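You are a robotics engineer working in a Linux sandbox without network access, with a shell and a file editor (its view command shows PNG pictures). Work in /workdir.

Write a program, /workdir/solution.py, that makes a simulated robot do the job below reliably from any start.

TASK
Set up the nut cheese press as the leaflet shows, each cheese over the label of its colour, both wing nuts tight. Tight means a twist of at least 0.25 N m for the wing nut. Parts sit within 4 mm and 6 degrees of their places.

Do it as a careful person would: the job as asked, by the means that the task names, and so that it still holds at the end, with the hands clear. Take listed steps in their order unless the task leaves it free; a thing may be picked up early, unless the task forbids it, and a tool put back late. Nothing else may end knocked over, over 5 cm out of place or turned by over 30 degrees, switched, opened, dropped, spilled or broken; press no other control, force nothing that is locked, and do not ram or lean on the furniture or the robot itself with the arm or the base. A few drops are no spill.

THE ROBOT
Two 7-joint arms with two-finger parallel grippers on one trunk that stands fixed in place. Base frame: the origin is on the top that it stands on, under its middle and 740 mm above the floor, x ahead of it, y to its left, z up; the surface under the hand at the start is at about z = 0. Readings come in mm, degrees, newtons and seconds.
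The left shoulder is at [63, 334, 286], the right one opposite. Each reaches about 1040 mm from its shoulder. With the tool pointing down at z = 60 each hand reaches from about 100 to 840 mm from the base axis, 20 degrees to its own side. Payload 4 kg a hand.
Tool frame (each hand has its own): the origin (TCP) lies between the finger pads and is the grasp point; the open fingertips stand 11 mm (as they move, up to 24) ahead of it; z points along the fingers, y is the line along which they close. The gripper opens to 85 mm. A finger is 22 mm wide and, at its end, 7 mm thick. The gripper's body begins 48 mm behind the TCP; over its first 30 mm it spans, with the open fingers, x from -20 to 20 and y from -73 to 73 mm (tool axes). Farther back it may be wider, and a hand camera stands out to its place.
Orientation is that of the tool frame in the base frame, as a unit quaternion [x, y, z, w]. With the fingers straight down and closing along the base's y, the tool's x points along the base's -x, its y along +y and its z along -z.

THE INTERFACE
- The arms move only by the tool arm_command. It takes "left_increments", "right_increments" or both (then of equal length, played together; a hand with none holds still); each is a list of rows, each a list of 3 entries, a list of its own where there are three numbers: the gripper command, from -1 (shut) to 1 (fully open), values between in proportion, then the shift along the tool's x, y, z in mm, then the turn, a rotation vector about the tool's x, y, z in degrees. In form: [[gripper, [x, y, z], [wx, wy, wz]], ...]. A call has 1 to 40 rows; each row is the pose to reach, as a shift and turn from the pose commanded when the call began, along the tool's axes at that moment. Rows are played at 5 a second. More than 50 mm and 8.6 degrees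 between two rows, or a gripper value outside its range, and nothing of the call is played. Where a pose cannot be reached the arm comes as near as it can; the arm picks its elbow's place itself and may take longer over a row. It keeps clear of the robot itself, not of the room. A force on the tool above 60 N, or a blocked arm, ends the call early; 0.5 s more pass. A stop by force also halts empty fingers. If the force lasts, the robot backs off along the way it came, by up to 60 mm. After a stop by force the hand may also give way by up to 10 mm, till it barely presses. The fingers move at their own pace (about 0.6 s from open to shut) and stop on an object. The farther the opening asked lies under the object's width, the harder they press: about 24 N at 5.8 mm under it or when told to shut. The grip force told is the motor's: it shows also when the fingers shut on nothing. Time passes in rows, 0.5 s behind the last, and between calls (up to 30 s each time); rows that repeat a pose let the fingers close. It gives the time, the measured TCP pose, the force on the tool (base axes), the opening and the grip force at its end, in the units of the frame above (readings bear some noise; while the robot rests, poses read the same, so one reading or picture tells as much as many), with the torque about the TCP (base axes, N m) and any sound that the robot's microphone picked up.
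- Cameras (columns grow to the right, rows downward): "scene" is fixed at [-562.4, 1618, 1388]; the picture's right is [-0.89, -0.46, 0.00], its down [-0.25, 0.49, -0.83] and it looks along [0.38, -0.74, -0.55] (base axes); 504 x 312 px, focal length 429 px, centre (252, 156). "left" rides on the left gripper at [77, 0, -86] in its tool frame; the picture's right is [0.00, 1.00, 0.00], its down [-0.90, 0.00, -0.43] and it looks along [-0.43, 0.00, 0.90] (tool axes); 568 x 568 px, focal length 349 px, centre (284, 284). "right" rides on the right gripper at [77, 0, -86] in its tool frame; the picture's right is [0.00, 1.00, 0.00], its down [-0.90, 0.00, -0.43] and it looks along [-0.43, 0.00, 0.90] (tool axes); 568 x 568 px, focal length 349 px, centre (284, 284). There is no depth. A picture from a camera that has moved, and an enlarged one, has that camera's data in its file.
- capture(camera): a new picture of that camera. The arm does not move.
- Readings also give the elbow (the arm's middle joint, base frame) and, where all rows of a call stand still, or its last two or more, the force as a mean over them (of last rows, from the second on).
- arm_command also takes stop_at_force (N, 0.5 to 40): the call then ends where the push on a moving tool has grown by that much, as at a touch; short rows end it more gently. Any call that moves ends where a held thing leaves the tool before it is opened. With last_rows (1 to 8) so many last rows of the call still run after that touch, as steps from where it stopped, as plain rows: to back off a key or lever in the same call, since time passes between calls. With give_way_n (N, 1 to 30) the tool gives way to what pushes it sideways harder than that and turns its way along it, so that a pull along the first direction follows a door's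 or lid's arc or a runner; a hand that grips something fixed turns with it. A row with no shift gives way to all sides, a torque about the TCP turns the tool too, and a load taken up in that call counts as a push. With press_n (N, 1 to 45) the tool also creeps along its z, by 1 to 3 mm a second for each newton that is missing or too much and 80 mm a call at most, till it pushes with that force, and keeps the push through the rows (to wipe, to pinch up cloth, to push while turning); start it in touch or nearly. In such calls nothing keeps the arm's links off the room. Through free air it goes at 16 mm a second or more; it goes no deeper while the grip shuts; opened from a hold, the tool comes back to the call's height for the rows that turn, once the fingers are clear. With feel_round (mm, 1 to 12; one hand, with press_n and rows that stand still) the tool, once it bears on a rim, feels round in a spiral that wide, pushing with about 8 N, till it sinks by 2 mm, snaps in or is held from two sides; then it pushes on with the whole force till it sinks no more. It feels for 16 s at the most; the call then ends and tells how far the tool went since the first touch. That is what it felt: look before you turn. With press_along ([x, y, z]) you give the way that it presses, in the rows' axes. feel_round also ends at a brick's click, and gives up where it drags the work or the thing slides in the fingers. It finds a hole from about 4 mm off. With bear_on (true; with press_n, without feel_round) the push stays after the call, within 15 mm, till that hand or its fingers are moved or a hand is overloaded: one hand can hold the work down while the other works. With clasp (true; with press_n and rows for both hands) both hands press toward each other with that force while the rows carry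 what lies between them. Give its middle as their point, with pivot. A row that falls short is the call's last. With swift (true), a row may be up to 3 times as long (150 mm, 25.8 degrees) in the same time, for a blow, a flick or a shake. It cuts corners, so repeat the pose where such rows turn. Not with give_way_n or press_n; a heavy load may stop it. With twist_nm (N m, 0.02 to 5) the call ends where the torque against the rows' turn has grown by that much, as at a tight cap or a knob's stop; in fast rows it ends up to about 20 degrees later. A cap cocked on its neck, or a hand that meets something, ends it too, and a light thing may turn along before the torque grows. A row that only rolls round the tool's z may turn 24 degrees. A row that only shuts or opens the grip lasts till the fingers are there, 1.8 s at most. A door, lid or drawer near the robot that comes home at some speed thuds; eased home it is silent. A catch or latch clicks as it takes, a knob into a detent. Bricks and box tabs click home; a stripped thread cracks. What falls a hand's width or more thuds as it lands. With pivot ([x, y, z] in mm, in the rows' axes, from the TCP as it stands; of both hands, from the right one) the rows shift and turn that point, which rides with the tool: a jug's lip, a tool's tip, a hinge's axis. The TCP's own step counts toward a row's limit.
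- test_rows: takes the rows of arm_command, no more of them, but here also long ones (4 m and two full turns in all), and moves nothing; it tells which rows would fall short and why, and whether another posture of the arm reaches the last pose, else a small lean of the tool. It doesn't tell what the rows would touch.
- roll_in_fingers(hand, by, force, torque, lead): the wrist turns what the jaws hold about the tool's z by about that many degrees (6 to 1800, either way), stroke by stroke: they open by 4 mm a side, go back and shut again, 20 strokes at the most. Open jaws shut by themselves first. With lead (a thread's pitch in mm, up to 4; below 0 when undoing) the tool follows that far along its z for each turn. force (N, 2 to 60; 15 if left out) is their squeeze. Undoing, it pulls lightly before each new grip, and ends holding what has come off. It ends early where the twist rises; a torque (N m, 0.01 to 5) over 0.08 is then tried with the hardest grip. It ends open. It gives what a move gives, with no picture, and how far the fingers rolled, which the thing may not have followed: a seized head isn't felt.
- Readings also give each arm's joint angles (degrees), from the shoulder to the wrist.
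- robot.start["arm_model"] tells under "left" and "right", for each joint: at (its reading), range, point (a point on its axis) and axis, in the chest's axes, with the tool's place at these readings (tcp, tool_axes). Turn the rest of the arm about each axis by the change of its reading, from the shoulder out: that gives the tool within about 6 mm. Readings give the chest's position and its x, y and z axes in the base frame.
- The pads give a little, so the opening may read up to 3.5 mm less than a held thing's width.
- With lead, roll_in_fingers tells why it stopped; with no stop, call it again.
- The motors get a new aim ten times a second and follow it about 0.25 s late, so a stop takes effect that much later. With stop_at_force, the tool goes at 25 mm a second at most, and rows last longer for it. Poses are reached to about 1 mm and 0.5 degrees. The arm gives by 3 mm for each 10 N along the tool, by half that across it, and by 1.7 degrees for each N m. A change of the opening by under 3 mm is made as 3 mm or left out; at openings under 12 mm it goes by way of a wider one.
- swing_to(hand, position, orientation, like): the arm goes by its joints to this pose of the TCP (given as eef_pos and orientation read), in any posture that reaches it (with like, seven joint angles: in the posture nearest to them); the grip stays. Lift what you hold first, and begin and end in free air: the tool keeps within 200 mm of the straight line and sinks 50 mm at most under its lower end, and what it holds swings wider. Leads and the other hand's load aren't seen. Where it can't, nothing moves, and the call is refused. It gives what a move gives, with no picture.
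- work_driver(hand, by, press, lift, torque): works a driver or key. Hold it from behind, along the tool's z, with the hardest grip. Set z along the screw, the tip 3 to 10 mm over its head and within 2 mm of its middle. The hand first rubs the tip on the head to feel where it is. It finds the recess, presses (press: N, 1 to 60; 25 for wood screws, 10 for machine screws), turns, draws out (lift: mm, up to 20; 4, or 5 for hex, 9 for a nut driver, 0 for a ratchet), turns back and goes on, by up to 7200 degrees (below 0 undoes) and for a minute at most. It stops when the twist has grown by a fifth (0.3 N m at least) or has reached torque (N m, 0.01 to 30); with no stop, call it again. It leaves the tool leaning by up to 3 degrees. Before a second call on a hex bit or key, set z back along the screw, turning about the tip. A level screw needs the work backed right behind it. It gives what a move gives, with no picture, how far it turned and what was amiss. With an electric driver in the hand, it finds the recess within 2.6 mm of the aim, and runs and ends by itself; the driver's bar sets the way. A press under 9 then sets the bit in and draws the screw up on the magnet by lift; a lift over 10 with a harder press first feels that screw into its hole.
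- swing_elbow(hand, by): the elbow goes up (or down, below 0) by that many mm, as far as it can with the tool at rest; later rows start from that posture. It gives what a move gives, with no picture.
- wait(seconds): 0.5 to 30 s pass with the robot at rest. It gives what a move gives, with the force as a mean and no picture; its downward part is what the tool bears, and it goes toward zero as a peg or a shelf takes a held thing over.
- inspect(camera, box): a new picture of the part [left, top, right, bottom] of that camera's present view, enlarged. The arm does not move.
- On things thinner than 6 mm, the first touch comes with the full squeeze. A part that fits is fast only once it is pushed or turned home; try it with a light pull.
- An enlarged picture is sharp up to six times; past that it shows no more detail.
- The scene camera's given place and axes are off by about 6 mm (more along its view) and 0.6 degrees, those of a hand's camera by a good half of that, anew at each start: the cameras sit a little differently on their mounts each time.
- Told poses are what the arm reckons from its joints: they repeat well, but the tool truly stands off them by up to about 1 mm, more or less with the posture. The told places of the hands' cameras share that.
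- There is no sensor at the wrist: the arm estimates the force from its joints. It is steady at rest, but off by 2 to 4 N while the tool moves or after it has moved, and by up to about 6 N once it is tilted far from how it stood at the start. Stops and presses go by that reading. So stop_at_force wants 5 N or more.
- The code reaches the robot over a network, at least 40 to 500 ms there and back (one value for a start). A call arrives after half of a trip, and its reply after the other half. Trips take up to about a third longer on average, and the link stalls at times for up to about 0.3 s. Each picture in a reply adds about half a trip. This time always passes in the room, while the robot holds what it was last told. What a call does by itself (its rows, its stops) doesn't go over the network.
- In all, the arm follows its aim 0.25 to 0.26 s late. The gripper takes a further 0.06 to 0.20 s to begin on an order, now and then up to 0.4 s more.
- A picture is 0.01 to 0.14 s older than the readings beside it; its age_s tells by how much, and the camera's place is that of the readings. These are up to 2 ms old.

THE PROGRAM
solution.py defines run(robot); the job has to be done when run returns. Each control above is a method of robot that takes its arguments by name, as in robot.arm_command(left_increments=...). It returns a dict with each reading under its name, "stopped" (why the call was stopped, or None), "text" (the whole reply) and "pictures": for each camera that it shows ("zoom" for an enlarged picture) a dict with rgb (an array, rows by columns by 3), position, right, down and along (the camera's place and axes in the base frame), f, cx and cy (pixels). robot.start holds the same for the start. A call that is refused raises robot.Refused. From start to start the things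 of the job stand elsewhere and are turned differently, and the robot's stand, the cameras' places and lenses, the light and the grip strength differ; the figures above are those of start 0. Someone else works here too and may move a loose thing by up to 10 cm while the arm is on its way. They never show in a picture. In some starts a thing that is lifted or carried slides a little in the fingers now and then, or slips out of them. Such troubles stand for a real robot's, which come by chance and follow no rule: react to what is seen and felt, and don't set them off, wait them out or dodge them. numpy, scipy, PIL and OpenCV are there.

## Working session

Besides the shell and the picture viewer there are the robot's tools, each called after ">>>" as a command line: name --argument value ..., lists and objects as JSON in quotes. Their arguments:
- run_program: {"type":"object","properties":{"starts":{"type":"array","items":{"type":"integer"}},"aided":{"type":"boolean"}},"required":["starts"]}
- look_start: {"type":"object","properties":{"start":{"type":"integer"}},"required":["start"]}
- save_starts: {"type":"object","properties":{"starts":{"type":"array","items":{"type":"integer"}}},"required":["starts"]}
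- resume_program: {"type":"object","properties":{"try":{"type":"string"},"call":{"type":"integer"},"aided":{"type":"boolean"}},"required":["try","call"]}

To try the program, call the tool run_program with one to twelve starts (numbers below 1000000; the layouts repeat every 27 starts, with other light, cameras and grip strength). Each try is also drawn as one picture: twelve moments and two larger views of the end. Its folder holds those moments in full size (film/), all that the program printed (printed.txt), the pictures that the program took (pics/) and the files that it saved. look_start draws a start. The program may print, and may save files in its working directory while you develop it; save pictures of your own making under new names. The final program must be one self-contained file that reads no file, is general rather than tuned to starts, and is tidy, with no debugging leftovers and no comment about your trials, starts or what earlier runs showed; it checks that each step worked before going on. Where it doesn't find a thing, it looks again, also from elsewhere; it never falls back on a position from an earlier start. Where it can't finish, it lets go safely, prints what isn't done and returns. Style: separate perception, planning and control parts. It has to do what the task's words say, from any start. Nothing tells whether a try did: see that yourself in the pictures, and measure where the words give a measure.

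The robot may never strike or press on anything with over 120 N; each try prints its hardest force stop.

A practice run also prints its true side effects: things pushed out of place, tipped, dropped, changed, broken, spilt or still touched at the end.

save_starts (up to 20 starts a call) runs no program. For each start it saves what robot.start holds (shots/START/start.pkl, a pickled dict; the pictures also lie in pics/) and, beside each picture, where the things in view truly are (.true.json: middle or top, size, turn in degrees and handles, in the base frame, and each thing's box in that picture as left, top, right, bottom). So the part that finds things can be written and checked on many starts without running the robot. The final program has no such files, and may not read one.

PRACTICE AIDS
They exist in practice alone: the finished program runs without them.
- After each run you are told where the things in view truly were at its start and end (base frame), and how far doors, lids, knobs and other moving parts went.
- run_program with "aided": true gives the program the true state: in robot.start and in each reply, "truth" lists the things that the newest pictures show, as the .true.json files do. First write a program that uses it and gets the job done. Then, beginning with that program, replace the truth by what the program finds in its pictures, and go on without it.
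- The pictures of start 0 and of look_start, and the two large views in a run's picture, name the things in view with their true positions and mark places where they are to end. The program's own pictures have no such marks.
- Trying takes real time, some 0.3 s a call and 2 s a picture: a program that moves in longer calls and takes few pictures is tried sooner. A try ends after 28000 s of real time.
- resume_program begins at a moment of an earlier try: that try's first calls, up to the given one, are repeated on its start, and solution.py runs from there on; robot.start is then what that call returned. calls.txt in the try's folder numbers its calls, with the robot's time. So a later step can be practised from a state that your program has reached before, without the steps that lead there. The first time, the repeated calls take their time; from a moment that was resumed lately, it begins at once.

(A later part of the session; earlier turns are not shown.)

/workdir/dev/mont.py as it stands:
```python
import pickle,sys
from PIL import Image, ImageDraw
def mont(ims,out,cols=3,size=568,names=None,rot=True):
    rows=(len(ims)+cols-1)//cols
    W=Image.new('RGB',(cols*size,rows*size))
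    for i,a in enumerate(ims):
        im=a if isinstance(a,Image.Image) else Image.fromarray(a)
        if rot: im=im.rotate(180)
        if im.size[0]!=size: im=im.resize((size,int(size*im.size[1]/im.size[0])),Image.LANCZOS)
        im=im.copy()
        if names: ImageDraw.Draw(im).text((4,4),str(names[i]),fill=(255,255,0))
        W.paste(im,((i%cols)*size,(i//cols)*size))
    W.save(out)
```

```bash
cd /workdir && python3 -c "
from PIL import Image
a=Image.open('start0/pics/000_scene.png').resize((1512,936),Image.LANCZOS); a.save('/tmp/a.png')
import pickle,numpy as np
np.set_printoptions(precision=0,suppress=True,linewidth=200)
from scipy.spatial.transform import Rotation as Rot
def swivel(r):
    S=np.array([60,330 if r['side']=='left' else -330,286.]); R=Rot.from_euler('z',r['yaw'],degrees=True)*Rot.from_euler('y',r['pitch'],degrees=True)
    W=r['c']+r['e']+R.apply([0,0,309.5]); u=(W-S)/np.linalg.norm(W-S); E=np.array(r['elbow'])-S; E-=u*(E@u); up=np.array([0,0,1.])-u*u[2]; up/=np.linalg.norm(up)
    return np.degrees(np.arctan2(E@np.cross(up,u),E@up))
for s in (0,3,4):
    T=pickle.load(open(f'runs/008_start{s}/tr.pkl','rb')); t0=0; print(s)
    for r in T:
        if r['tag'] not in ('desc','up','slow','tiny','grip'): print(r['side'][0],'%-8s'%r['tag'],'%4.1f'%(r['t']-t0),r['c'].round(0),r['yaw'],r['pitch'],np.array(r['elbow']),'sw %.0f'%swivel(r),np.round(r['q']).astype(int),(r['stop'] or '')[:20])
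        t0=r['t']
print([r['text'] for r in T if r['tag']=='elbow'][0][-400:])
"
```

```text
0
l mid       1.2 [455. -10. 280.] 0 10 [289. 214. 619.] sw 15 [ 28  38 -18  60   4  90 136] 
l go        2.4 [270. -20. 200.] 0 -10 [149. 228. 684.] sw 8 [ 51  19 -19 107  20  53  99] 
l l0        3.9 [360. 335. 280.] 90 10 [ 76. 335. 706.] sw 0 [  2   2  14 111 -11  70 106] 
l l1        3.8 [283. 300. 200.] 180 10 [-17. 316. 699.] sw -5 [-15 -10 -20 138  -4  42  -2] 
l l2        4.1 [360. 204. 190.] 260 10 [173. 322. 691.] sw 10 [   7   16  -30  115   20   57 -128] 
l elbow     1.7 [360. 204. 190.] 260 10 [173. 322. 691.] sw 10 [   7   16  -30  115   20   57 -128] 
l go        2.4 [451. 273. 100.] 270 0 [270. 372. 648.] sw 14 [ -10   31  -25  113   20   40 -118] 
l go        3.4 [361. 271.  95.] 225 0 [233. 393. 664.] sw 18 [-18  26 -38 128  30  34 -88] 
l elbow     1.5 [361. 271.  95.] 225 0 [226. 371. 670.] sw 13 [-12  24 -29 129  23  32 -80] 
l go        2.6 [274. 270. 120.] 180 -12 [209. 413. 671.] sw 21 [-27  24 -50 131  20  46 -38] 
l go        2.0 [360. 300. 200.] 180 0 [126. 402. 695.] sw 15 [-42  14 -56 119  15  54 -22] 
l go        2.5 [382. -23. 200.] 135 0 [317. 264. 612.] sw 36 [ 16  40 -55  88  34  70 -32] 
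l elbow     2.1 [382. -23. 200.] 135 0 [252. 229. 646.] sw 17 [ 30  32 -29  89  16  64 -17] 
l go        1.8 [382. -23. 260.] 135 0 [234. 241. 659.] sw 17 [ 29  28 -30  82  14  73 -15] 
l go        2.6 [360. 330. 280.] 135 0 [ 66. 337. 707.] sw 1 [-15   1 -15 111   0  68  45] 
r r0        3.1 [ 390. -285.  280.] 90 10 [ 110. -311.  703.] sw 1 [  27    7   11  105    9   71 -109] 
r r1        3.6 [ 345. -350.  280.] 180 10 [  -4. -361.  701.] sw -7 [ 22 -10  22 121   4  58  -1] 
r r2        3.6 [ 330. -376.  190.] 260 10 [ 114. -320.  703.] sw 5 [ 18   7  44 127 -18  53 118] 
r elbow     1.8 [ 330. -376.  190.] 260 10 [ 113. -320.  703.] sw 5 [ 18   7  44 127 -18  53 117] 
r r3        4.3 [ 317. -264.  190.] 140 10 [  66. -333.  707.] sw -1 [ 26   0   1 132  13  44 -74] 
r go        3.0 [ 270. -320.  100.] 180 -12 [ 196. -347.  684.] sw -4 [ -5  19  -8 135   3  38  -5] 
r go        1.4 [ 270. -320.  120.] 180 -12 [ 172. -346.  691.] sw -4 [ -5  16  -8 133   2  43  -5] 
r go        2.1 [ 348. -320.  115.] 135 0 [ 178. -327.  690.] sw -0 [  4  16   3 131  -2  32 -45] 
r go        2.6 [ 418. -270.  105.] 135 0 [ 234. -301.  668.] sw 0 [ 11  25   3 119  -2  36 -52] 
r go        3.4 [ 418. -337.  100.] 90 0 [ 238. -303.  666.] sw 6 [ 10  25  16 121 -12  35 -77] 
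r go        2.2 [ 536. -415.  170.] 90 0 [ 282. -331.  644.] sw 9 [  1  32  18  91 -11  59 -70] 
r bar1      3.7 [ 479. -415.  190.] 180 10 [ 180. -373.  687.] sw -3 [-17  18  -5 110  -1  43  14] 
r go        3.4 [ 400. -250.  260.] 135 0 [ 120. -304.  702.] sw 2 [ 28   9  18 107  -3  65 -54] 
r go        2.2 [ 382. -123.  240.] 135 0 [ 141. -267.  694.] sw 2 [ 41  14  11 104  -3  63 -74] 
r swing    10.8 [ 400. -350.  280.] 270 0 [ 107. -338.  704.] sw -1 [ -3   6   0 105   0  68  93] 
r fastroll  4.0 [ 400. -350.  280.] 70 0 [ 154. -166.  662.] sw 37 [ 64  26  95 107 -26  77 -72] 
3
l mid       1.5 [455. -10. 280.] 0 10 [254. 172. 624.] sw -3 [ 40  36   7  61 -10  91 146] 
l go        1.8 [270. -20. 200.] 0 -10 [105. 211. 687.] sw -1 [ 72  18   7 108   9  51 110] 
l l0        3.4 [360. 335. 280.] 90 10 [ 75. 330. 706.] sw -1 [ 26   1  39 112 -11  70 107] 
l l1        3.0 [283. 300. 200.] 180 10 [-14. 332. 700.] sw -2 [ -2 -10 -10 138  -1  42  -7] 
l l2        3.1 [360. 204. 190.] 260 10 [164. 309. 693.] sw 7 [  14   15  -21  116   17   56 -125] 
l elbow     1.1 [360. 204. 190.] 260 10 [164. 309. 693.] sw 7 [  14   15  -21  116   17   56 -125] 
l go        1.5 [455. 280. 100.] 270 0 [268. 350. 651.] sw 9 [  -4   30  -15  112   12   39 -109] 
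l go        2.0 [365. 280.  95.] 225 0 [226. 375. 670.] sw 13 [-13  24 -29 128  22  32 -77] 
l elbow     1.3 [365. 280.  95.] 225 0 [220. 351. 674.] sw 9 [ -5  23 -18 128  14  31 -69] 
l go        2.0 [278. 280. 120.] 180 -12 [194. 385. 681.] sw 14 [-20  21 -37 131  12  45 -26] 
l go        1.4 [360. 300. 200.] 180 0 [120. 369. 701.] sw 8 [-28  10 -38 120   8  52 -15] 
l go        3.0 [345. -20. 200.] 135 0 [272. 257. 642.] sw 27 [ 21  33 -47  94  26  65 -29] 
l elbow     2.0 [345. -20. 200.] 135 0 [200. 213. 665.] sw 8 [ 42  26 -13  94   7  60 -12] 
l go        1.7 [345. -20. 260.] 135 0 [184. 230. 675.] sw 8 [ 41  22 -14  88   6  70 -11] 
l go        2.9 [360. 330. 280.] 135 0 [ 68. 335. 707.] sw 1 [  4   1   4 111   0  68  45] 
r r0        2.8 [ 390. -285.  280.] 90 10 [ 108. -311.  703.] sw 1 [  28    7   12  105    9   71 -108] 
r r1        3.0 [ 345. -350.  280.] 180 10 [  -2. -362.  701.] sw -7 [ 23 -10  24 121   4  58  -1] 
r r2        3.0 [ 330. -376.  190.] 260 10 [ 114. -314.  703.] sw 6 [ 24   7  51 127 -19  53 118] 
r elbow     1.2 [ 330. -376.  190.] 260 10 [ 114. -314.  703.] sw 6 [ 24   7  51 127 -19  53 118] 
r r3        4.2 [ 317. -264.  190.] 140 10 [  67. -333.  707.] sw -1 [ 25   1   0 132  13  44 -74] 
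r go        2.3 [ 267. -332.  100.] 180 -12 [ 192. -353.  685.] sw -4 [ -7  19  -8 136   4  38  -3] 
r go        1.0 [ 267. -332.  120.] 180 -12 [ 166. -350.  693.] sw -3 [ -8  15  -8 134   3  43  -3] 
r go        1.8 [ 344. -334.  115.] 135 0 [ 175. -333.  691.] sw -0 [  1  16   3 132  -2  32 -42] 
r go        1.2 [ 414. -284.  105.] 135 0 [ 232. -307.  669.] sw 0 [  9  24   3 120  -2  36 -50] 
r go        2.0 [ 414. -351.  100.] 90 0 [ 238. -311.  666.] sw 6 [  8  25  15 121 -11  35 -75] 
r go        1.4 [ 483. -410.  170.] 90 0 [ 242. -330.  665.] sw 7 [  2  25  18 102  -9  54 -70] 
r bar1      3.0 [ 426. -410.  190.] 180 10 [ 136. -358.  699.] sw -2 [-16  11  -2 119  -3  40  17] 
r go        2.3 [ 400. -250.  260.] 135 0 [ 119. -305.  702.] sw 2 [ 28   8  18 107  -3  65 -55] 
r go        2.1 [ 345. -120.  240.] 135 0 [ 119. -282.  700.] sw 1 [ 43  10   8 108  -2  61 -79] 
r swing    10.4 [ 400. -350.  280.] 270 0 [ 108. -339.  704.] sw -1 [ -5   7  -1 105   0  69  93] 
r fastroll  3.7 [ 400. -350.  280.] 70 0 [ 154. -167.  663.] sw 37 [ 64  26  95 107 -26  77 -72] 
4
l mid       1.1 [455. -10. 280.] 0 10 [255. 173. 624.] sw -2 [ 40  36   7  61 -10  91 146] 
l go        1.9 [270. -20. 200.] 0 -10 [106. 211. 687.] sw -1 [ 71  18   7 108   9  51 109] 
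l l0        3.4 [360. 335. 280.] 90 10 [ 75. 330. 706.] sw -1 [ 26   1  39 112 -11  70 107] 
l l1        3.0 [283. 300. 200.] 180 10 [-17. 332. 699.] sw -2 [ -3 -10 -10 138  -1  42  -7] 
l l2        3.1 [360. 204. 190.] 260 10 [167. 313. 692.] sw 8 [  12   15  -24  115   18   56 -126] 
l elbow     1.1 [360. 204. 190.] 260 10 [167. 314. 693.] sw 8 [  12   15  -24  116   18   56 -126] 
l go        2.2 [442. 282. 100.] 270 0 [259. 356. 655.] sw 10 [  -6   29  -18  115   14   38 -111] 
l go        2.2 [353. 287.  95.] 225 0 [217. 378. 673.] sw 13 [-15  23 -30 130  23  31 -78] 
l elbow     1.3 [353. 287.  95.] 225 0 [211. 353. 678.] sw 8 [ -6  22 -19 131  14  29 -69] 
l go        2.7 [266. 291. 120.] 180 -12 [184. 387. 684.] sw 14 [-22  19 -37 133  12  44 -25] 
l go        1.6 [360. 300. 200.] 180 0 [120. 369. 701.] sw 9 [-28  10 -38 120   8  52 -15] 
l go        3.0 [345. -20. 200.] 135 0 [276. 258. 640.] sw 28 [ 20  33 -48  94  27  65 -30] 
l elbow     2.0 [345. -20. 200.] 135 0 [199. 212. 665.] sw 7 [ 42  26 -13  94   6  60 -12] 
l go        1.6 [345. -20. 260.] 135 0 [183. 229. 675.] sw 7 [ 42  22 -13  88   6  70 -11] 
l go        2.4 [360. 330. 280.] 135 0 [ 66. 335. 707.] sw 1 [  4   1   4 111   0  68  45] 
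r r0        2.8 [ 390. -285.  280.] 90 10 [ 104. -293.  703.] sw 5 [  47    7   34  106    6   70 -105] 
r r1        3.1 [ 345. -350.  280.] 180 10 [   2. -412.  695.] sw -17 [ 50 -14  44 122  13  59 -12] 
r r2        3.3 [ 330. -376.  190.] 260 10 [  40. -482.  678.] sw -28 [ 78 -22  80 127  17  53  46] stopped in row 9 (ri
r elbow     2.0 [ 330. -376.  190.] 260 10 [  49. -384.  703.] sw -10 [ 67  -8  81 127  -1  51  70] 
r r3        3.8 [ 317. -264.  190.] 140 10 [ 105. -299.  703.] sw 3 [ 40   7  20 119   9  54 -90] 
r go        2.1 [ 269. -321.  100.] 180 -12 [ 181. -335.  689.] sw -3 [  0  17  -1 129  -7  46 -21] 
r go        1.0 [ 269. -321.  120.] 180 -12 [ 161. -334.  694.] sw -3 [  1  14  -1 127  -7  50 -22] 
r go        1.9 [ 347. -322.  115.] 135 0 [ 170. -318.  692.] sw 2 [  9  15  11 125  -4  40 -66] 
r go        1.3 [ 417. -272.  105.] 135 0 [ 239. -304.  666.] sw 4 [ 10  25  10 111  -6  45 -67] 
r go        2.0 [ 417. -339.  100.] 90 0 [ 230. -305.  670.] sw 9 [ 10  24  23 116 -13  42 -94] 
r go        1.7 [ 507. -454.  170.] 90 0 [ 242. -358.  664.] sw 11 [ -7  26  26  97 -12  60 -78] 
r bar1      3.0 [ 450. -454.  190.] 180 10 [ 128. -357.  700.] sw 2 [-17  10   9 115  -2  46   2] 
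r go        2.9 [ 400. -250.  260.] 135 0 [ 154. -292.  694.] sw 6 [ 25  14  24  96  -6  72 -70] 
r go        1.4 [ 345. -120.  240.] 135 0 [ 179. -243.  680.] sw 6 [ 38  20  18  90  -6  71 -89] 
r swing    10.9 [ 400. -350.  280.] 270 0 [ 108. -337.  704.] sw -1 [ -2   7   2 105   0  69  94] 
r fastroll  3.7 [ 400. -350.  280.] 70 0 [ 153. -167.  663.] sw 37 [ 64  26  95 107 -26  77 -72] 

right_eef_pos: [435.9, -451.3, 259.4]
right_orientation: [0.0, 1.0, 0.001, 0.001]
right_force: [0.2, 0.0, 0.0]
right_ft_torque: [-0.01, 0.05, -0.02]
right_grip_width: 85.2
right_gripper_force: 0.1
right_joint angles: [24.5, 20.0, 57.7, 100.1, -18.0, 69.8, -142.0]
right_elbow: [198.9, -275.9, 679.1]
chest position: [-0.1, -0.2, 285.9]
chest axes: [[1.0, 0.0, 0.0], [0.0, 1.0, 0.0], [0.0, 0.0, 1.0]]
```

View /tmp/a.png

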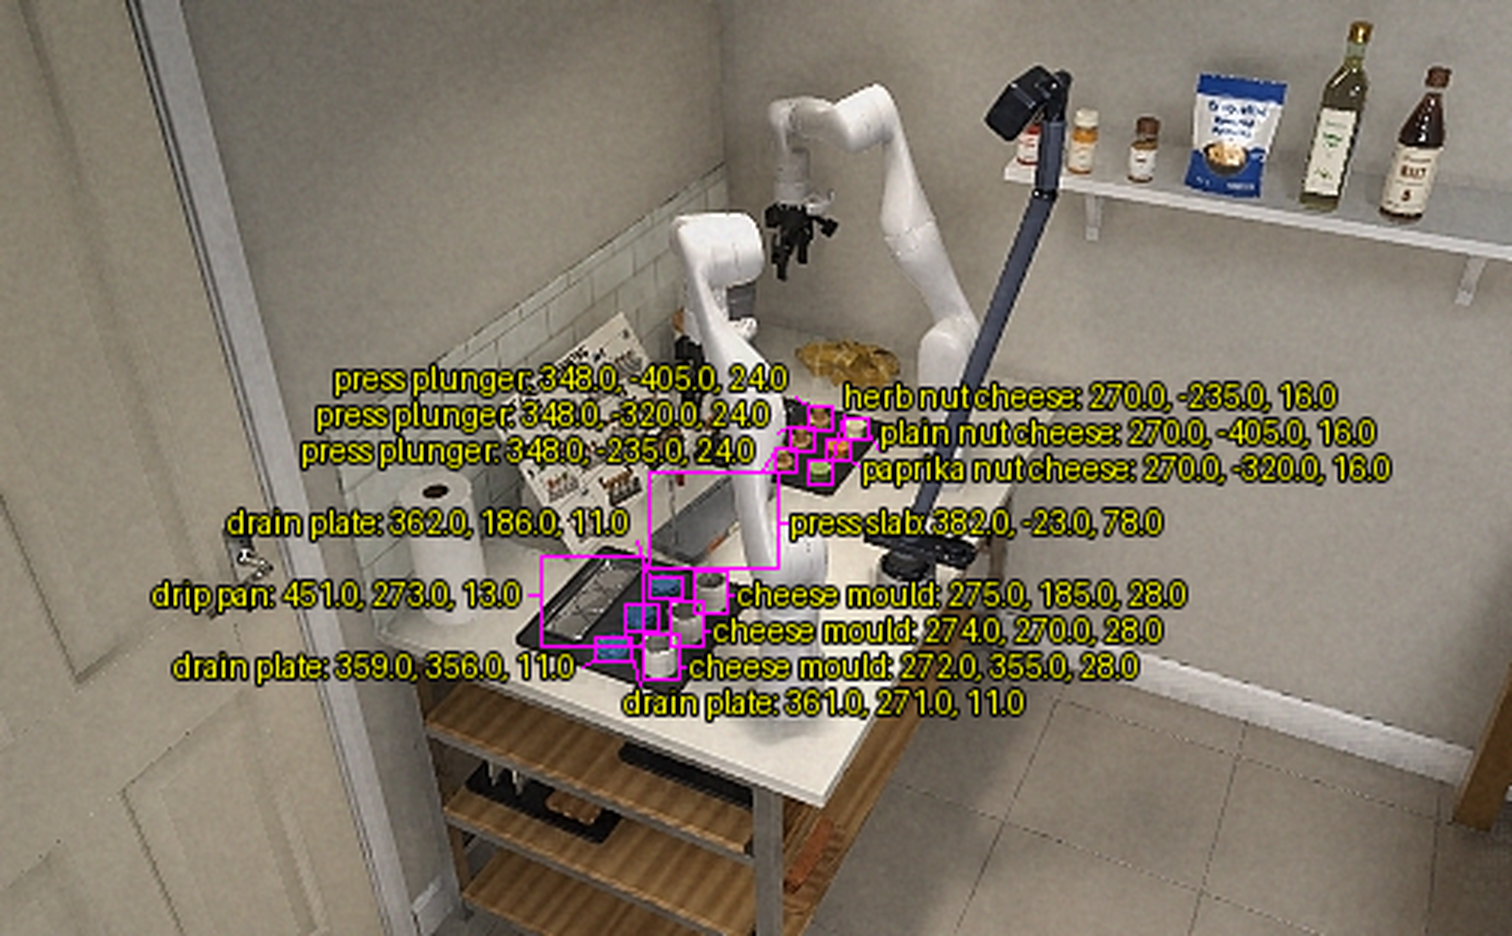

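```bash
cd /workdir && python3 -c "
import pickle,sys
sys.path.insert(0,'dev')
from mont import mont
ims=[];nm=[]
for s,ns in ((0,'l1 mould r1 nut'),(3,'mid label r3 bar0'),(5,'l2 pan plunger rod'),(6,'l0 plate cheese spring'),(11,'label slabL r0 bar1')):
    D={l[0]:l[1] for l in pickle.load(open(f'runs/008_start{s}/log.pkl','rb'))}
    for n in ns.split(): ims.append(D[n]['rgb']); nm.append(f'{s} {n}')
mont(ims,'/tmp/a.png',4,400,nm)
"
```

```text
(no output)
```

View /tmp/a.png

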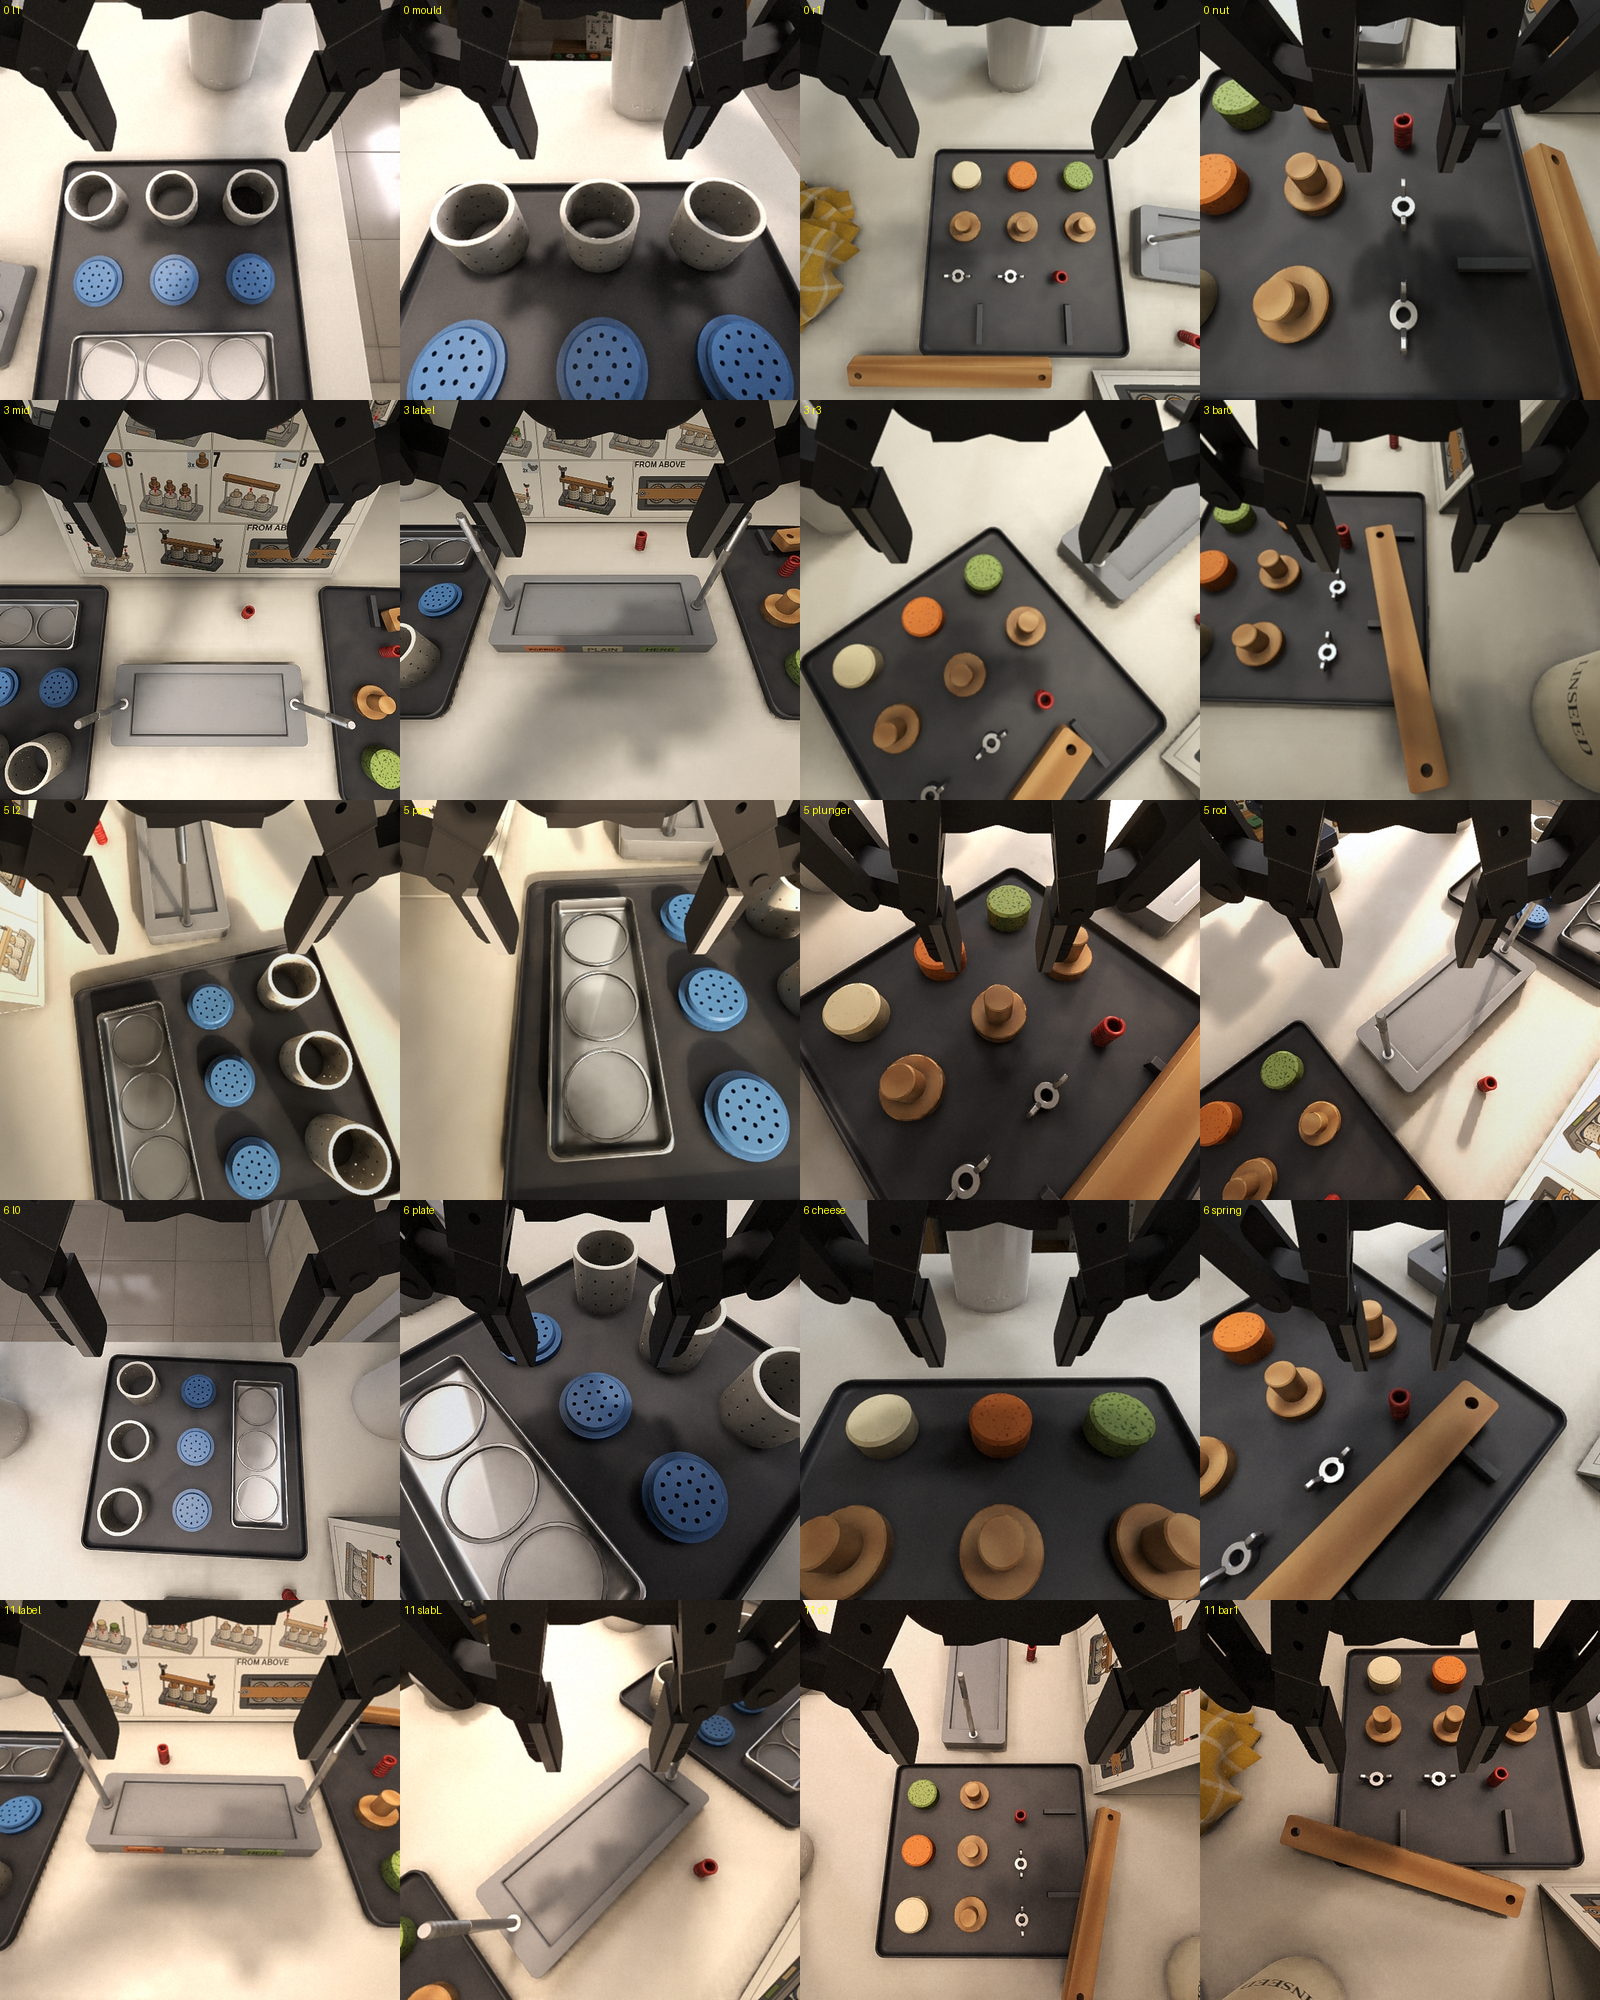

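```bash
mkdir -p /workdir/dev/src && cd /workdir && cat > dev/src/1_geometry.py <<'EOF'
"""Set up the nut cheese press.

The parts go on in the leaflet's order: drip pan, drain plates, moulds, cheeses (each over its label),
plungers, bar, springs and wing nuts.  The program has five sections:

  shapes      the geometry of the parts and of the hand
  perception  finds the parts by fitting their edges to the hand cameras' pictures
  planning    chooses grasps and paths on a height map of what has been found
  control     moves the arms, with guarded approaches
  job         the steps of the leaflet, each checked before the next begins

Lengths are in mm, angles in degrees, poses are 4 x 4 matrices in the base frame.
"""
import functools
import itertools

import cv2
import numpy as np
from scipy.optimize import least_squares, linear_sum_assignment
from scipy.spatial.transform import Rotation

UP = np.array([0.0, 0.0, 1.0])


def rigid(position=(0, 0, 0), turn=(0, 0, 0)):
    """The pose with this position and rotation vector."""
    pose = np.eye(4)
    pose[:3, :3] = cv2.Rodrigues(np.radians(np.asarray(turn, float)))[0]
    pose[:3, 3] = position
    return pose


def inverse(pose):
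    return np.linalg.inv(pose)


def apply(pose, points):
    return np.asarray(points, float) @ pose[:3, :3].T + pose[:3, 3]


def turn_of(pose):
    return Rotation.from_matrix(pose[:3, :3]).as_rotvec(degrees=True)


def shifted(pose, by):
    return rigid(by) @ pose


def nudged(pose, by, turn, about=(0, 0, 0)):
    """The pose shifted, and turned in the base frame about one of its own points."""
    pivot = apply(pose, about)
    return rigid(pivot + by, turn) @ rigid(-pivot) @ pose


def bearing(vector):
    return np.degrees(np.arctan2(vector[1], vector[0]))


def wrapped(angle, period=360):
    return (angle + period / 2) % period - period / 2


def lean_of(pose):
    """The angle between the pose's z axis and the vertical."""
    return np.degrees(np.arccos(np.clip(pose[2, 2], -1, 1)))


def unit(vectors):
    return vectors / (np.linalg.norm(vectors, axis=-1, keepdims=True) + 1e-12)


def grid(*axes):
    return np.stack(np.meshgrid(*axes, indexing='ij'), -1).reshape(-1, len(axes))


def spread(reach, step):
    """Evenly spaced values from -reach to reach, zero among them."""
    count = int(np.ceil(reach / step - 1e-9))
    return np.linspace(-reach, reach, 2 * count + 1)


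EOF
cat > dev/src/2_shapes.py <<'EOF'
# ======================================================================================== shapes

class Solid:
    """A profile of (radius, height) corners swept round a rectangular core; with no core it is round.

    `edges` picks the corners that show as edges in a picture, `walls` the upright sides that show
    as outlines of a round solid.
    """
    CELL = 0.25

    def __init__(self, profile, edges=(), walls=(), core=(0, 0), at=(0, 0, 0), turn=(0, 0, 0)):
        self.profile = np.array(profile, float)
        self.edges, self.walls, self.core = edges, walls, np.array(core, float)
        self.pose = rigid(at, turn)
        self.to_local = inverse(self.pose)
        self.low = self.profile.min(0) - 1
        cells = np.round((self.profile - self.low) / self.CELL).astype(np.int32)
        section = np.zeros(cells.max(0)[::-1] + 5, np.uint8)
        cv2.fillPoly(section, [cells], 1)
        section[:, :5] = section[:, 4:5] * (self.profile[:, 0].min() == 0)
        self.section = cv2.erode(section, np.ones((3, 3), np.uint8)) > 0

    def contains(self, points):
        local = apply(self.to_local, points)
        beyond = np.maximum(np.abs(local[:, :2]) - self.core, 0)
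        rows, columns = self.section.shape
        column = np.clip((np.hypot(*beyond.T) - self.low[0]) / self.CELL + 0.5, 0, columns - 1)
        row = np.clip((local[:, 2] - self.low[1]) / self.CELL + 0.5, 0, rows - 1)
        return self.section[row.astype(int), column.astype(int)]

    def loop(self, radius, height, step):
        """Points and tangents of the closed line through one corner of the profile."""
        points, tangents = [], []
        arcs = int(np.ceil(radius * np.pi / 2 / step))
        for quarter, signs in enumerate([(1, 1), (-1, 1), (-1, -1), (1, -1)]):
            corner = self.core * signs
            for angle in (quarter + (np.arange(arcs) + 0.5) / max(arcs, 1)) * np.pi / 2:
                points.append(corner + radius * np.array([np.cos(angle), np.sin(angle)]))
                tangents.append((-np.sin(angle), np.cos(angle)))
            out = np.array([(0, 1), (-1, 0), (0, -1), (1, 0)][quarter])
            along, length = np.array([-out[1], out[0]]), 2 * self.core[quarter % 2]
            count = int(np.ceil(length / step))
            for k in range(count):
                points.append(corner + radius * out + along * length * (k + 0.5) / count)
                tangents.append(along)
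        if not points:
            return np.zeros((0, 3)), np.zeros((0, 3))
        points = np.column_stack([points, np.full(len(points), height)])
        return apply(self.pose, points), np.array(tangents) @ self.pose[:3, :2].T

    def creases(self):
        for radius, height in self.profile[list(self.edges)]:
            yield self.loop(radius, height, np.clip(0.14 * (radius + self.core.max()), 1.2, 5))

    def outlines(self, eye):
        """Points and tangents of the lines where the round walls turn away from the eye."""
        x, y, _ = apply(self.to_local, eye)
        for wall in self.walls:
            (radius, bottom), (_, top) = self.profile[wall:wall + 2]
            if np.hypot(x, y) < 1.5 * radius:
                continue
            count = int(np.clip(abs(top - bottom) / 2.5, 2, 20))
            heights = bottom + (top - bottom) * (np.arange(count) + 0.5) / count
            for side in (-1, 1):
                angle = np.arctan2(y, x) + side * np.arccos(radius / np.hypot(x, y))
                line = grid([radius * np.cos(angle)], [radius * np.sin(angle)], heights)
                yield apply(self.pose, line), np.tile(self.pose[:3, 2], (count, 1))

    def skin(self, step):
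        """Points all over the surface."""
        points = []
        for a, b in zip(self.profile, np.roll(self.profile, -1, 0)):
            for corner in np.linspace(a, b, int(np.linalg.norm(b - a) / step) + 2)[:-1]:
                points.append(self.loop(*corner, step)[0])
        if self.profile[:, 0].min() == 0:
            heights = self.profile[self.profile[:, 0] == 0, 1]
            points.append(apply(self.pose, grid(*(spread(half, step) for half in self.core), heights)))
        return np.vstack(points)


def block(x, y, z, edges=(), rounding=0.5, turn=(0, 0, 0)):
    """A box over three (from, to) ranges, turned about its middle."""
    middle, half = np.mean([x, y, z], 1), np.abs(np.diff([x, y, z])[:, 0]) / 2
    profile = [(0, -half[2]), (rounding, -half[2]), (rounding, half[2]), (0, half[2])]
    return Solid(profile, edges, core=half[:2] - rounding, at=middle, turn=turn)


def line(radius, height, core=(0, 0), at=(0, 0, 0)):
    """An edge with no substance of its own, such as the rim of a hole."""
    return Solid([(radius, height)], edges=[0], core=core, at=at)


class Shape:
    """Solids in one frame, with its origin in the middle of the underside."""

    def __init__(self, solids, colour=None, paint=None, symmetry=0):
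        self.solids, self.colour, self.paint, self.symmetry = solids, colour, paint, symmetry
        self.skin = np.vstack([solid.skin(4.0) for solid in solids])
        self.low, self.high = self.skin.min(0) - 0.5, self.skin.max(0) + 0.5
        self.height = self.skin[:, 2].max()
        self.middle = np.array([0, 0, self.height / 2])
        self.radius = np.hypot(*self.skin[:, :2].T).max()
        self.creases = [crease for solid in solids for crease in solid.creases()]

    def contains(self, points):
        inside = np.all((points > self.low) & (points < self.high), axis=1)
        near = points[inside]
        inside[inside] = np.any([solid.contains(near) for solid in self.solids], axis=0)
        return inside

    def edges(self, eye):
        lines = self.creases + [outline for solid in self.solids for outline in solid.outlines(eye)]
        return np.vstack([points for points, _ in lines]), np.vstack([tangents for _, tangents in lines])


def ring(radius, height, count=12):
    angles = np.arange(count) * 2 * np.pi / count
    return np.column_stack([radius * np.cos(angles), radius * np.sin(angles), np.full(count, height)])


SLOTS = (-65.5, 0.0, 65.5)      # along the pan: its three rings, and the slab's three labels
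RODS = (-116.0, 116.0)          # along the slab
ROD_TOP = 156.0

SLAB = Shape(
    [Solid([(0, 0), (8, 0), (8, 22), (0, 22)], edges=[1], core=(122, 44)),
     line(8, 22.1, core=(122, 44)), line(0.5, 22.1, core=(103.5, 38.5))]
    + [Solid([(0, 22), (7, 22), (7, 24), (4, 24), (4, 154.5), (2.5, ROD_TOP), (0, ROD_TOP)],
             edges=[2, 4, 5], walls=[3], at=(x, 0, 0)) for x in RODS],
    'grey', grid(spread(90, 30), spread(30, 30), [22]), symmetry=180)
PAN = Shape(
    [Solid([(0, 0), (7, 0), (8, 17), (6, 17), (5, 3), (0, 3)], edges=[2, 3], core=(95, 30))]
    + [Solid([(27.5, 3), (30.5, 3), (30.5, 6.5), (27.5, 6.5)], edges=[2, 3], at=(x, 0, 0)) for x in SLOTS],
    'grey', grid(spread(80, 20), spread(20, 20), [3]), symmetry=180)
PLATE = Shape(
    [Solid([(0, 0), (27, 0), (27, 7), (22.2, 7), (22.2, 12.5), (20.7, 14), (0, 14)], edges=[1, 2, 3, 4, 5])],
    'blue', np.vstack([ring(19, 14), ring(25, 7)]))
MOULD = Shape(
    [Solid([(23, 0), (27, 0), (27, 48), (23, 48)], edges=[1, 2, 3], walls=[1])],
    'grey', ring(25, 48))
CHEESE = Shape(
    [Solid([(0, 0), (20, 0), (22, 2), (22, 22), (20, 24), (0, 24)], edges=[2, 3, 4], walls=[2])],
    'cheese', np.vstack([ring(8, 24), ring(16, 24)]))
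PLUNGER = Shape(
    [Solid([(0, 0), (21.5, 0), (22.5, 1), (22.5, 11), (21.5, 12), (11, 12), (11, 39), (10, 40), (0, 40)],
           edges=[2, 3, 5, 6], walls=[2, 5])],
    'wood', np.vstack([ring(6, 40), ring(18, 12)]))
BAR = Shape(
    [Solid([(0, 0), (3, 0), (3, 16), (0, 16)], edges=[1, 2], core=(126, 13))]
    + [line(4.5, 16, at=(x, 0, 0)) for x in RODS],
    'wood', grid(spread(105, 15), spread(10, 10), [16]), symmetry=180)
SPRING = Shape(
    [Solid([(5, 0), (8.5, 0), (8.5, 29), (5, 29)], edges=[1, 2, 3], walls=[1])],
    'red', ring(6.8, 30))
NUT = Shape(
    [Solid([(4.2, 0), (9, 0), (9, 12), (4.5, 12)], edges=[1, 2, 3])]
    + [block((9 * side, 21 * side), (-2, 2), (8, 20), edges=[2]) for side in (-1, 1)],
    'grey', ring(6.8, 12), symmetry=180)


def fingertip(opening):
    """How far the fingertips stand ahead of the TCP: they swing forward as they close."""
    return np.sqrt(57.15 ** 2 - (opening / 2 - 5) ** 2) - 32.1


@functools.lru_cache(maxsize=None)
def hand_shape(opening):
    """The gripper with its wrist and camera, in the tool frame."""
    half, tip = opening / 2, fingertip(opening)
    solids = [block((-20, 20), (-42, 42), (-90, -55), rounding=5),
              Solid([(0, -260), (46, -260), (46, -140), (38, -135), (38, -78), (0, -78)]),
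              block((30, 62), (-13, 13), (-135, -105)), block((62, 100), (-14, 14), (-120, -80)),
              block((-58, -32), (-20, 20), (-125, -85)), block((40, 85), (-45, 45), (-175, -140))]
    for side in (-1, 1):
        def limb(width, inner, outer, back, front):
            return block((-width / 2, width / 2), (side * inner, side * outer), (back, front))

        def link(width, thickness, a, b):
            (y, z), (dy, dz) = np.add(a, b) / 2, np.subtract(b, a)
            length = np.hypot(dy, dz) / 2 + thickness / 3
            return block((-width / 2, width / 2), (side * y - thickness / 2, side * y + thickness / 2),
                         (z - length, z + length), turn=(-side * bearing((dz, dy)), 0, 0))

        solids += [limb(22, half, half + 7.5, tip - 38, tip), limb(15, half + 6, half + 13, tip - 40, tip - 7),
                   limb(27, half + 3, half + 30, tip - 56, tip - 39),
                   link(39, 13, (13, -77), (half + 8, tip - 45)),
                   link(27, 13, (half + 25, tip - 51), (55 + half / 6, 2 * tip - 109))]
    return Shape(solids)


EOF
cat > dev/src/3_perception.py <<'EOF'
# ==================================================================================== perception

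class Thing:
    """A shape at a pose.  `fit` tells how much of its outline the last picture bore out."""

    def __init__(self, name, shape, pose):
        self.name, self.shape, self.pose = name, shape, pose
        self.fit = 0.0

    @property
    def middle(self):
        return apply(self.pose, self.shape.middle)

    def contains(self, points):
        return self.shape.contains(apply(inverse(self.pose), points))


def sample(image, pixels, interpolation=cv2.INTER_LINEAR):
    """The image's values at a two-dimensional array of pixel places; zero outside."""
    return cv2.remap(image, (pixels - 0.5).astype(np.float32), None, interpolation)


class View:
    """A picture from a hand camera.  `mount` is the camera's true pose in the frame of its told pose."""

    def __init__(self, picture, tool, opening, mount):
        self.rgb = picture['rgb'].astype(np.float32)
        self.focal, self.centre = picture['f'], np.array([picture['cx'], picture['cy']])
        self.told = np.eye(4)
        axes = np.column_stack([picture['right'], picture['down'], picture['along']])
        self.told[:3, :3], self.told[:3, 3] = Rotation.from_matrix(axes).as_matrix(), picture['position']
        self.hand = Thing('hand', hand_shape(round(opening)), tool)
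        self.set_mount(mount)
        smooth = cv2.GaussianBlur(self.rgb, (0, 0), 0.7)
        self.slopes = [cv2.Sobel(smooth, -1, dx, 1 - dx, scale=1 / 8) for dx in (1, 0)]
        self.grain = (1.2 + 0.012 * cv2.GaussianBlur(self.rgb.mean(2), (0, 0), 3)) ** 2

    def set_mount(self, mount):
        self.camera = self.told @ mount
        self.to_camera, self.eye = inverse(self.camera), self.camera[:3, 3]

    def to_pixels(self, local):
        return self.centre + self.focal * local[..., :2] / np.maximum(local[..., 2:], 1)

    def project(self, points):
        return self.to_pixels(apply(self.to_camera, points))

    def normals(self, points, tangents):
        along = unit(self.project(points + 0.1 * tangents) - self.project(points))
        return np.column_stack([-along[:, 1], along[:, 0]])

    def in_frame(self, points, border=4):
        pixels = self.project(points)
        return np.all((pixels > border) & (pixels < np.array(self.rgb.shape[1::-1]) - border), axis=-1)

    def pixel_size(self, point):
        return np.linalg.norm(point - self.eye) / self.focal

    @functools.cached_property
    def directions(self):
        """For each pixel the edge's normal at twice its angle, of length 1 on a clear edge and 0 on none."""
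        gx, gy = self.slopes
        xx, xy, yy = (cv2.GaussianBlur((a * b).mean(2), (0, 0), 0.6) for a, b in ((gx, gx), (gx, gy), (gy, gy)))
        return np.dstack([xx - yy, 2 * xy]) / (xx + yy + 4 * self.grain)[..., None]

    def nearest_edges(self, pixels, normals, window):
        """Along each normal: the distance to the likeliest edge, and how clear that edge is (0 to 1)."""
        steps = spread(np.ceil(2 * window + 1), 0.5)
        places = pixels[:, None] + steps[:, None] * normals[:, None]
        gx, gy = (sample(slope, places, cv2.INTER_CUBIC) for slope in self.slopes)
        nx, ny = normals.T[..., None, None]
        across, along = ((gx * nx + gy * ny) ** 2).mean(2), ((gx * ny - gy * nx) ** 2).mean(2)
        clarity = np.maximum(across - 2 * along, 0) / (across + along + sample(self.grain, places) + 1e-3)
        strength = np.sqrt(across)
        peak = (strength >= np.roll(strength, 1, 1)) & (strength > np.roll(strength, -1, 1))
        peak[:, [0, -1]] = False
        best = np.argmax(peak * clarity * np.sqrt(strength) * np.exp(-0.5 * (steps / window) ** 2), axis=1)
        rows, best = np.arange(len(pixels)), np.clip(best, 1, len(steps) - 2)
        before, top, after = (strength[rows, best + k] for k in (-1, 0, 1))
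        fraction = np.clip(0.5 * (after - before) / np.maximum(2 * top - before - after, 1e-6), -0.5, 0.5)
        return steps[best] + 0.5 * fraction, (peak * clarity)[rows, best]


RAY_STEPS = np.concatenate([[0.9, 1.6, 2.5, 3.6], np.arange(5, 60, 2.0), np.arange(60, 260, 3.5)])


def unhidden(points, eye, things):
    """Which of the points none of the things hides from the eye."""
    free = np.ones(len(points), bool)
    distance = np.linalg.norm(eye - points, axis=1)
    steps = np.minimum(RAY_STEPS, distance[:, None] - 45)
    rays = points[:, None] + steps[..., None] * unit(eye - points)[:, None]
    low, high = rays.min((0, 1), initial=np.inf), rays.max((0, 1), initial=-np.inf)
    for thing in things:
        corners = apply(thing.pose, grid(*zip(thing.shape.low, thing.shape.high)))
        if np.all(corners.max(0) > low) and np.all(corners.min(0) < high):
            free[free] = ~thing.contains(rays[free].reshape(-1, 3)).reshape(-1, len(RAY_STEPS)).any(1)
    return free


def visible_edges(thing, view, others):
    """The points and tangents of the thing's edges that the view should show, in the thing's frame."""
    points, tangents = thing.shape.edges(apply(inverse(thing.pose), view.eye))
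    world = apply(thing.pose, points)
    seen = view.in_frame(world)
    seen[seen] = unhidden(world[seen], view.eye, [thing, view.hand, *others])
    return points[seen], tangents[seen]


def refine(thing, views, others, freedom, windows=(3, 2, 1.2, 1)):
    """Move the thing till its edges lie on those in the pictures, and set its fit.

    `freedom` is how far its pose may be off: three shifts and three turns in the base frame.
    """
    start, state = thing.pose, np.zeros(6)
    freedom = np.asarray(freedom, float)
    sights = [(view, *visible_edges(thing, view, others)) for view in views]
    sights = [sight for sight in sights if len(sight[1]) > 8]
    thing.fit = 0.0
    if not sights:
        return thing
    for window in windows:
        slopes, gaps, clarities = [], [], []
        for view, points, tangents in sights:
            world = apply(thing.pose, points)
            pixels, normals = view.project(world), view.normals(world, tangents @ thing.pose[:3, :3].T)
            gap, clarity = view.nearest_edges(pixels, normals, window)
            by_shift = np.column_stack([((view.project(world + 0.1 * axis) - pixels) * normals).sum(1) / 0.1
                                        for axis in np.eye(3)])
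            by_turn = np.radians(np.cross(world - thing.middle, by_shift))
            slopes.append(np.hstack([by_shift, by_turn]) * freedom)
            gaps.append(gap)
            clarities.append(clarity)
        slope, gap, clarity = np.vstack(slopes), np.concatenate(gaps), np.concatenate(clarities)
        step = np.zeros(6)
        for _ in range(4):
            weight = clarity / (1 + ((gap - slope @ step) / (0.6 * window)) ** 2) * 60 * len(sights) / len(gap)
            step = np.linalg.solve(slope.T @ (slope * weight[:, None]) + np.eye(6), slope.T @ (weight * gap) - state)
        state += step
        thing.pose = nudged(start, *(state * freedom).reshape(2, 3), thing.shape.middle)
    thing.fit = float(np.mean(clarity * np.exp(-0.5 * ((gap - slope @ step) / 1.2) ** 2)))
    return thing
EOF
cat > dev/tools.py <<'EOF'
import glob, pickle, sys, numpy as np, cv2, os
from scipy.spatial.transform import Rotation as Rot
sys.path.insert(0,'/workdir/dev')
src=''.join(open(f).read() for f in sorted(glob.glob('/workdir/dev/src/[0-9]*.py')))
open('/workdir/dev/press.py','w').write(src)
from press import *
import press
from mont import mont
np.set_printoptions(precision=2,suppress=True,linewidth=200)
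def toolpose(rep,side):
    T=np.eye(4); T[:3,:3]=Rot.from_quat(rep[side+'_orientation']).as_matrix(); T[:3,3]=rep[side+'_eef_pos']; return T
def side_of(pic,rep): return min(('left','right'),key=lambda s:np.linalg.norm(np.array(rep[s+'_eef_pos'])-pic['position']))
def load(path,mounts=None):
    out={}
    for n,pic,rep in pickle.load(open(path,'rb')):
        s=side_of(pic,rep); v=View(pic,toolpose(rep,s),rep[s+'_grip_width'],mounts[s] if mounts else np.eye(4)); v.side=s; v.rep=rep; out[n]=v
    return out
def draw(view,things,others=(),scale=2,crop=None,hand=False,size=None):
    im=view.rgb.astype(np.uint8); o=np.zeros(2)
    if crop is not None:
        u=view.project(np.asarray(crop[0],float)); h=int(crop[1]/view.pixel_size(crop[0])*view.focal/view.focal); o=np.round(u-h); 
        im=cv2.getRectSubPix(im,(2*h,2*h),tuple((o+h-.5).tolist())); scale=(size or 600)/(2*h)
    im=cv2.resize(im,None,fx=scale,fy=scale,interpolation=cv2.INTER_CUBIC)
    for t in things:
        P,_=visible_edges(t,view,[x for x in list(things)+list(others) if x is not t])
        for u in (view.project(apply(t.pose,P))-o)*scale-.5: cv2.circle(im,tuple(np.round(u*16).astype(int).tolist()),16,(0,255,0) if t.shape.colour!='cheese' else (255,0,255),-1,cv2.LINE_AA,4)
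    if hand:
        for s in view.hand.shape.solids:
            L=apply(view.to_camera,apply(view.hand.pose,s.skin(4))); L=L[L[:,2]>20]
            if len(L)>2: cv2.polylines(im,[cv2.convexHull(((view.to_pixels(L)-o)*scale).astype(np.int32))],True,(255,255,0),1)
    return im
M15={'left':rigid([-0.51,-1.15,0.4],[0.04,-0.32,0.1]),'right':rigid([-0.52,-0.31,5.18],[-0.06,0.23,-0.11])}
EOF
cat > /tmp/t1.py <<'EOF'
import sys; sys.path.insert(0,'/workdir/dev')
import time; t=time.time()
from tools import *
print(time.time()-t)
V=load('runs/006_start15/log.pkl',M15)
ims=[draw(V[n],[],hand=True,scale=1) for n in ('pan0g','plate0g','mould0g','plunger0g','cheese0h','spring0h')]
mont(ims,'/tmp/a.png',3,568)
for s in (0,2,3,4,5):
    for n,v in list(load(f'runs/008_start{s}/log.pkl').items())[::9]:
        M=inverse(v.hand.pose)@v.told; print(s,n,M[:3,3],M[:3,2].round(4)*100,v.focal)
EOF
python3 /tmp/t1.py
```

```text
0.4879181385040283Traceback (most recent call last):
  File "/tmp/t1.py", line 9, in <module>
    for n,v in list(load(f'runs/008_start{s}/log.pkl').items())[::9]:
                    ~~~~^^^^^^^^^^^^^^^^^^^^^^^^^^^^^^
  File "/workdir/dev/tools.py", line 16, in load
    s=side_of(pic,rep); v=View(pic,toolpose(rep,s),rep[s+'_grip_width'],mounts[s] if mounts else np.eye(4)); v.side=s; v.rep=rep; out[n]=v
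  File "/workdir/dev/tools.py", line 12, in side_of
    def side_of(pic,rep): return min(('left','right'),key=lambda s:np.linalg.norm(np.array(rep[s+'_eef_pos'])-pic['position']))
                                 ~~~^^^^^^^^^^^^^^^^^^^^^^^^^^^^^^^^^^^^^^^^^^^^^^^^^^^^^^^^^^^^^^^^^^^^^^^^^^^^^^^^^^^^^^^^^^^
  File "/workdir/dev/tools.py", line 12, in <lambda>
    def side_of(pic,rep): return min(('left','right'),key=lambda s:np.linalg.norm(np.array(rep[s+'_eef_pos'])-pic['position']))
                                                                                           ~~~^^^^^^^^^^^^^^
KeyError: 'left_eef_pos'
```

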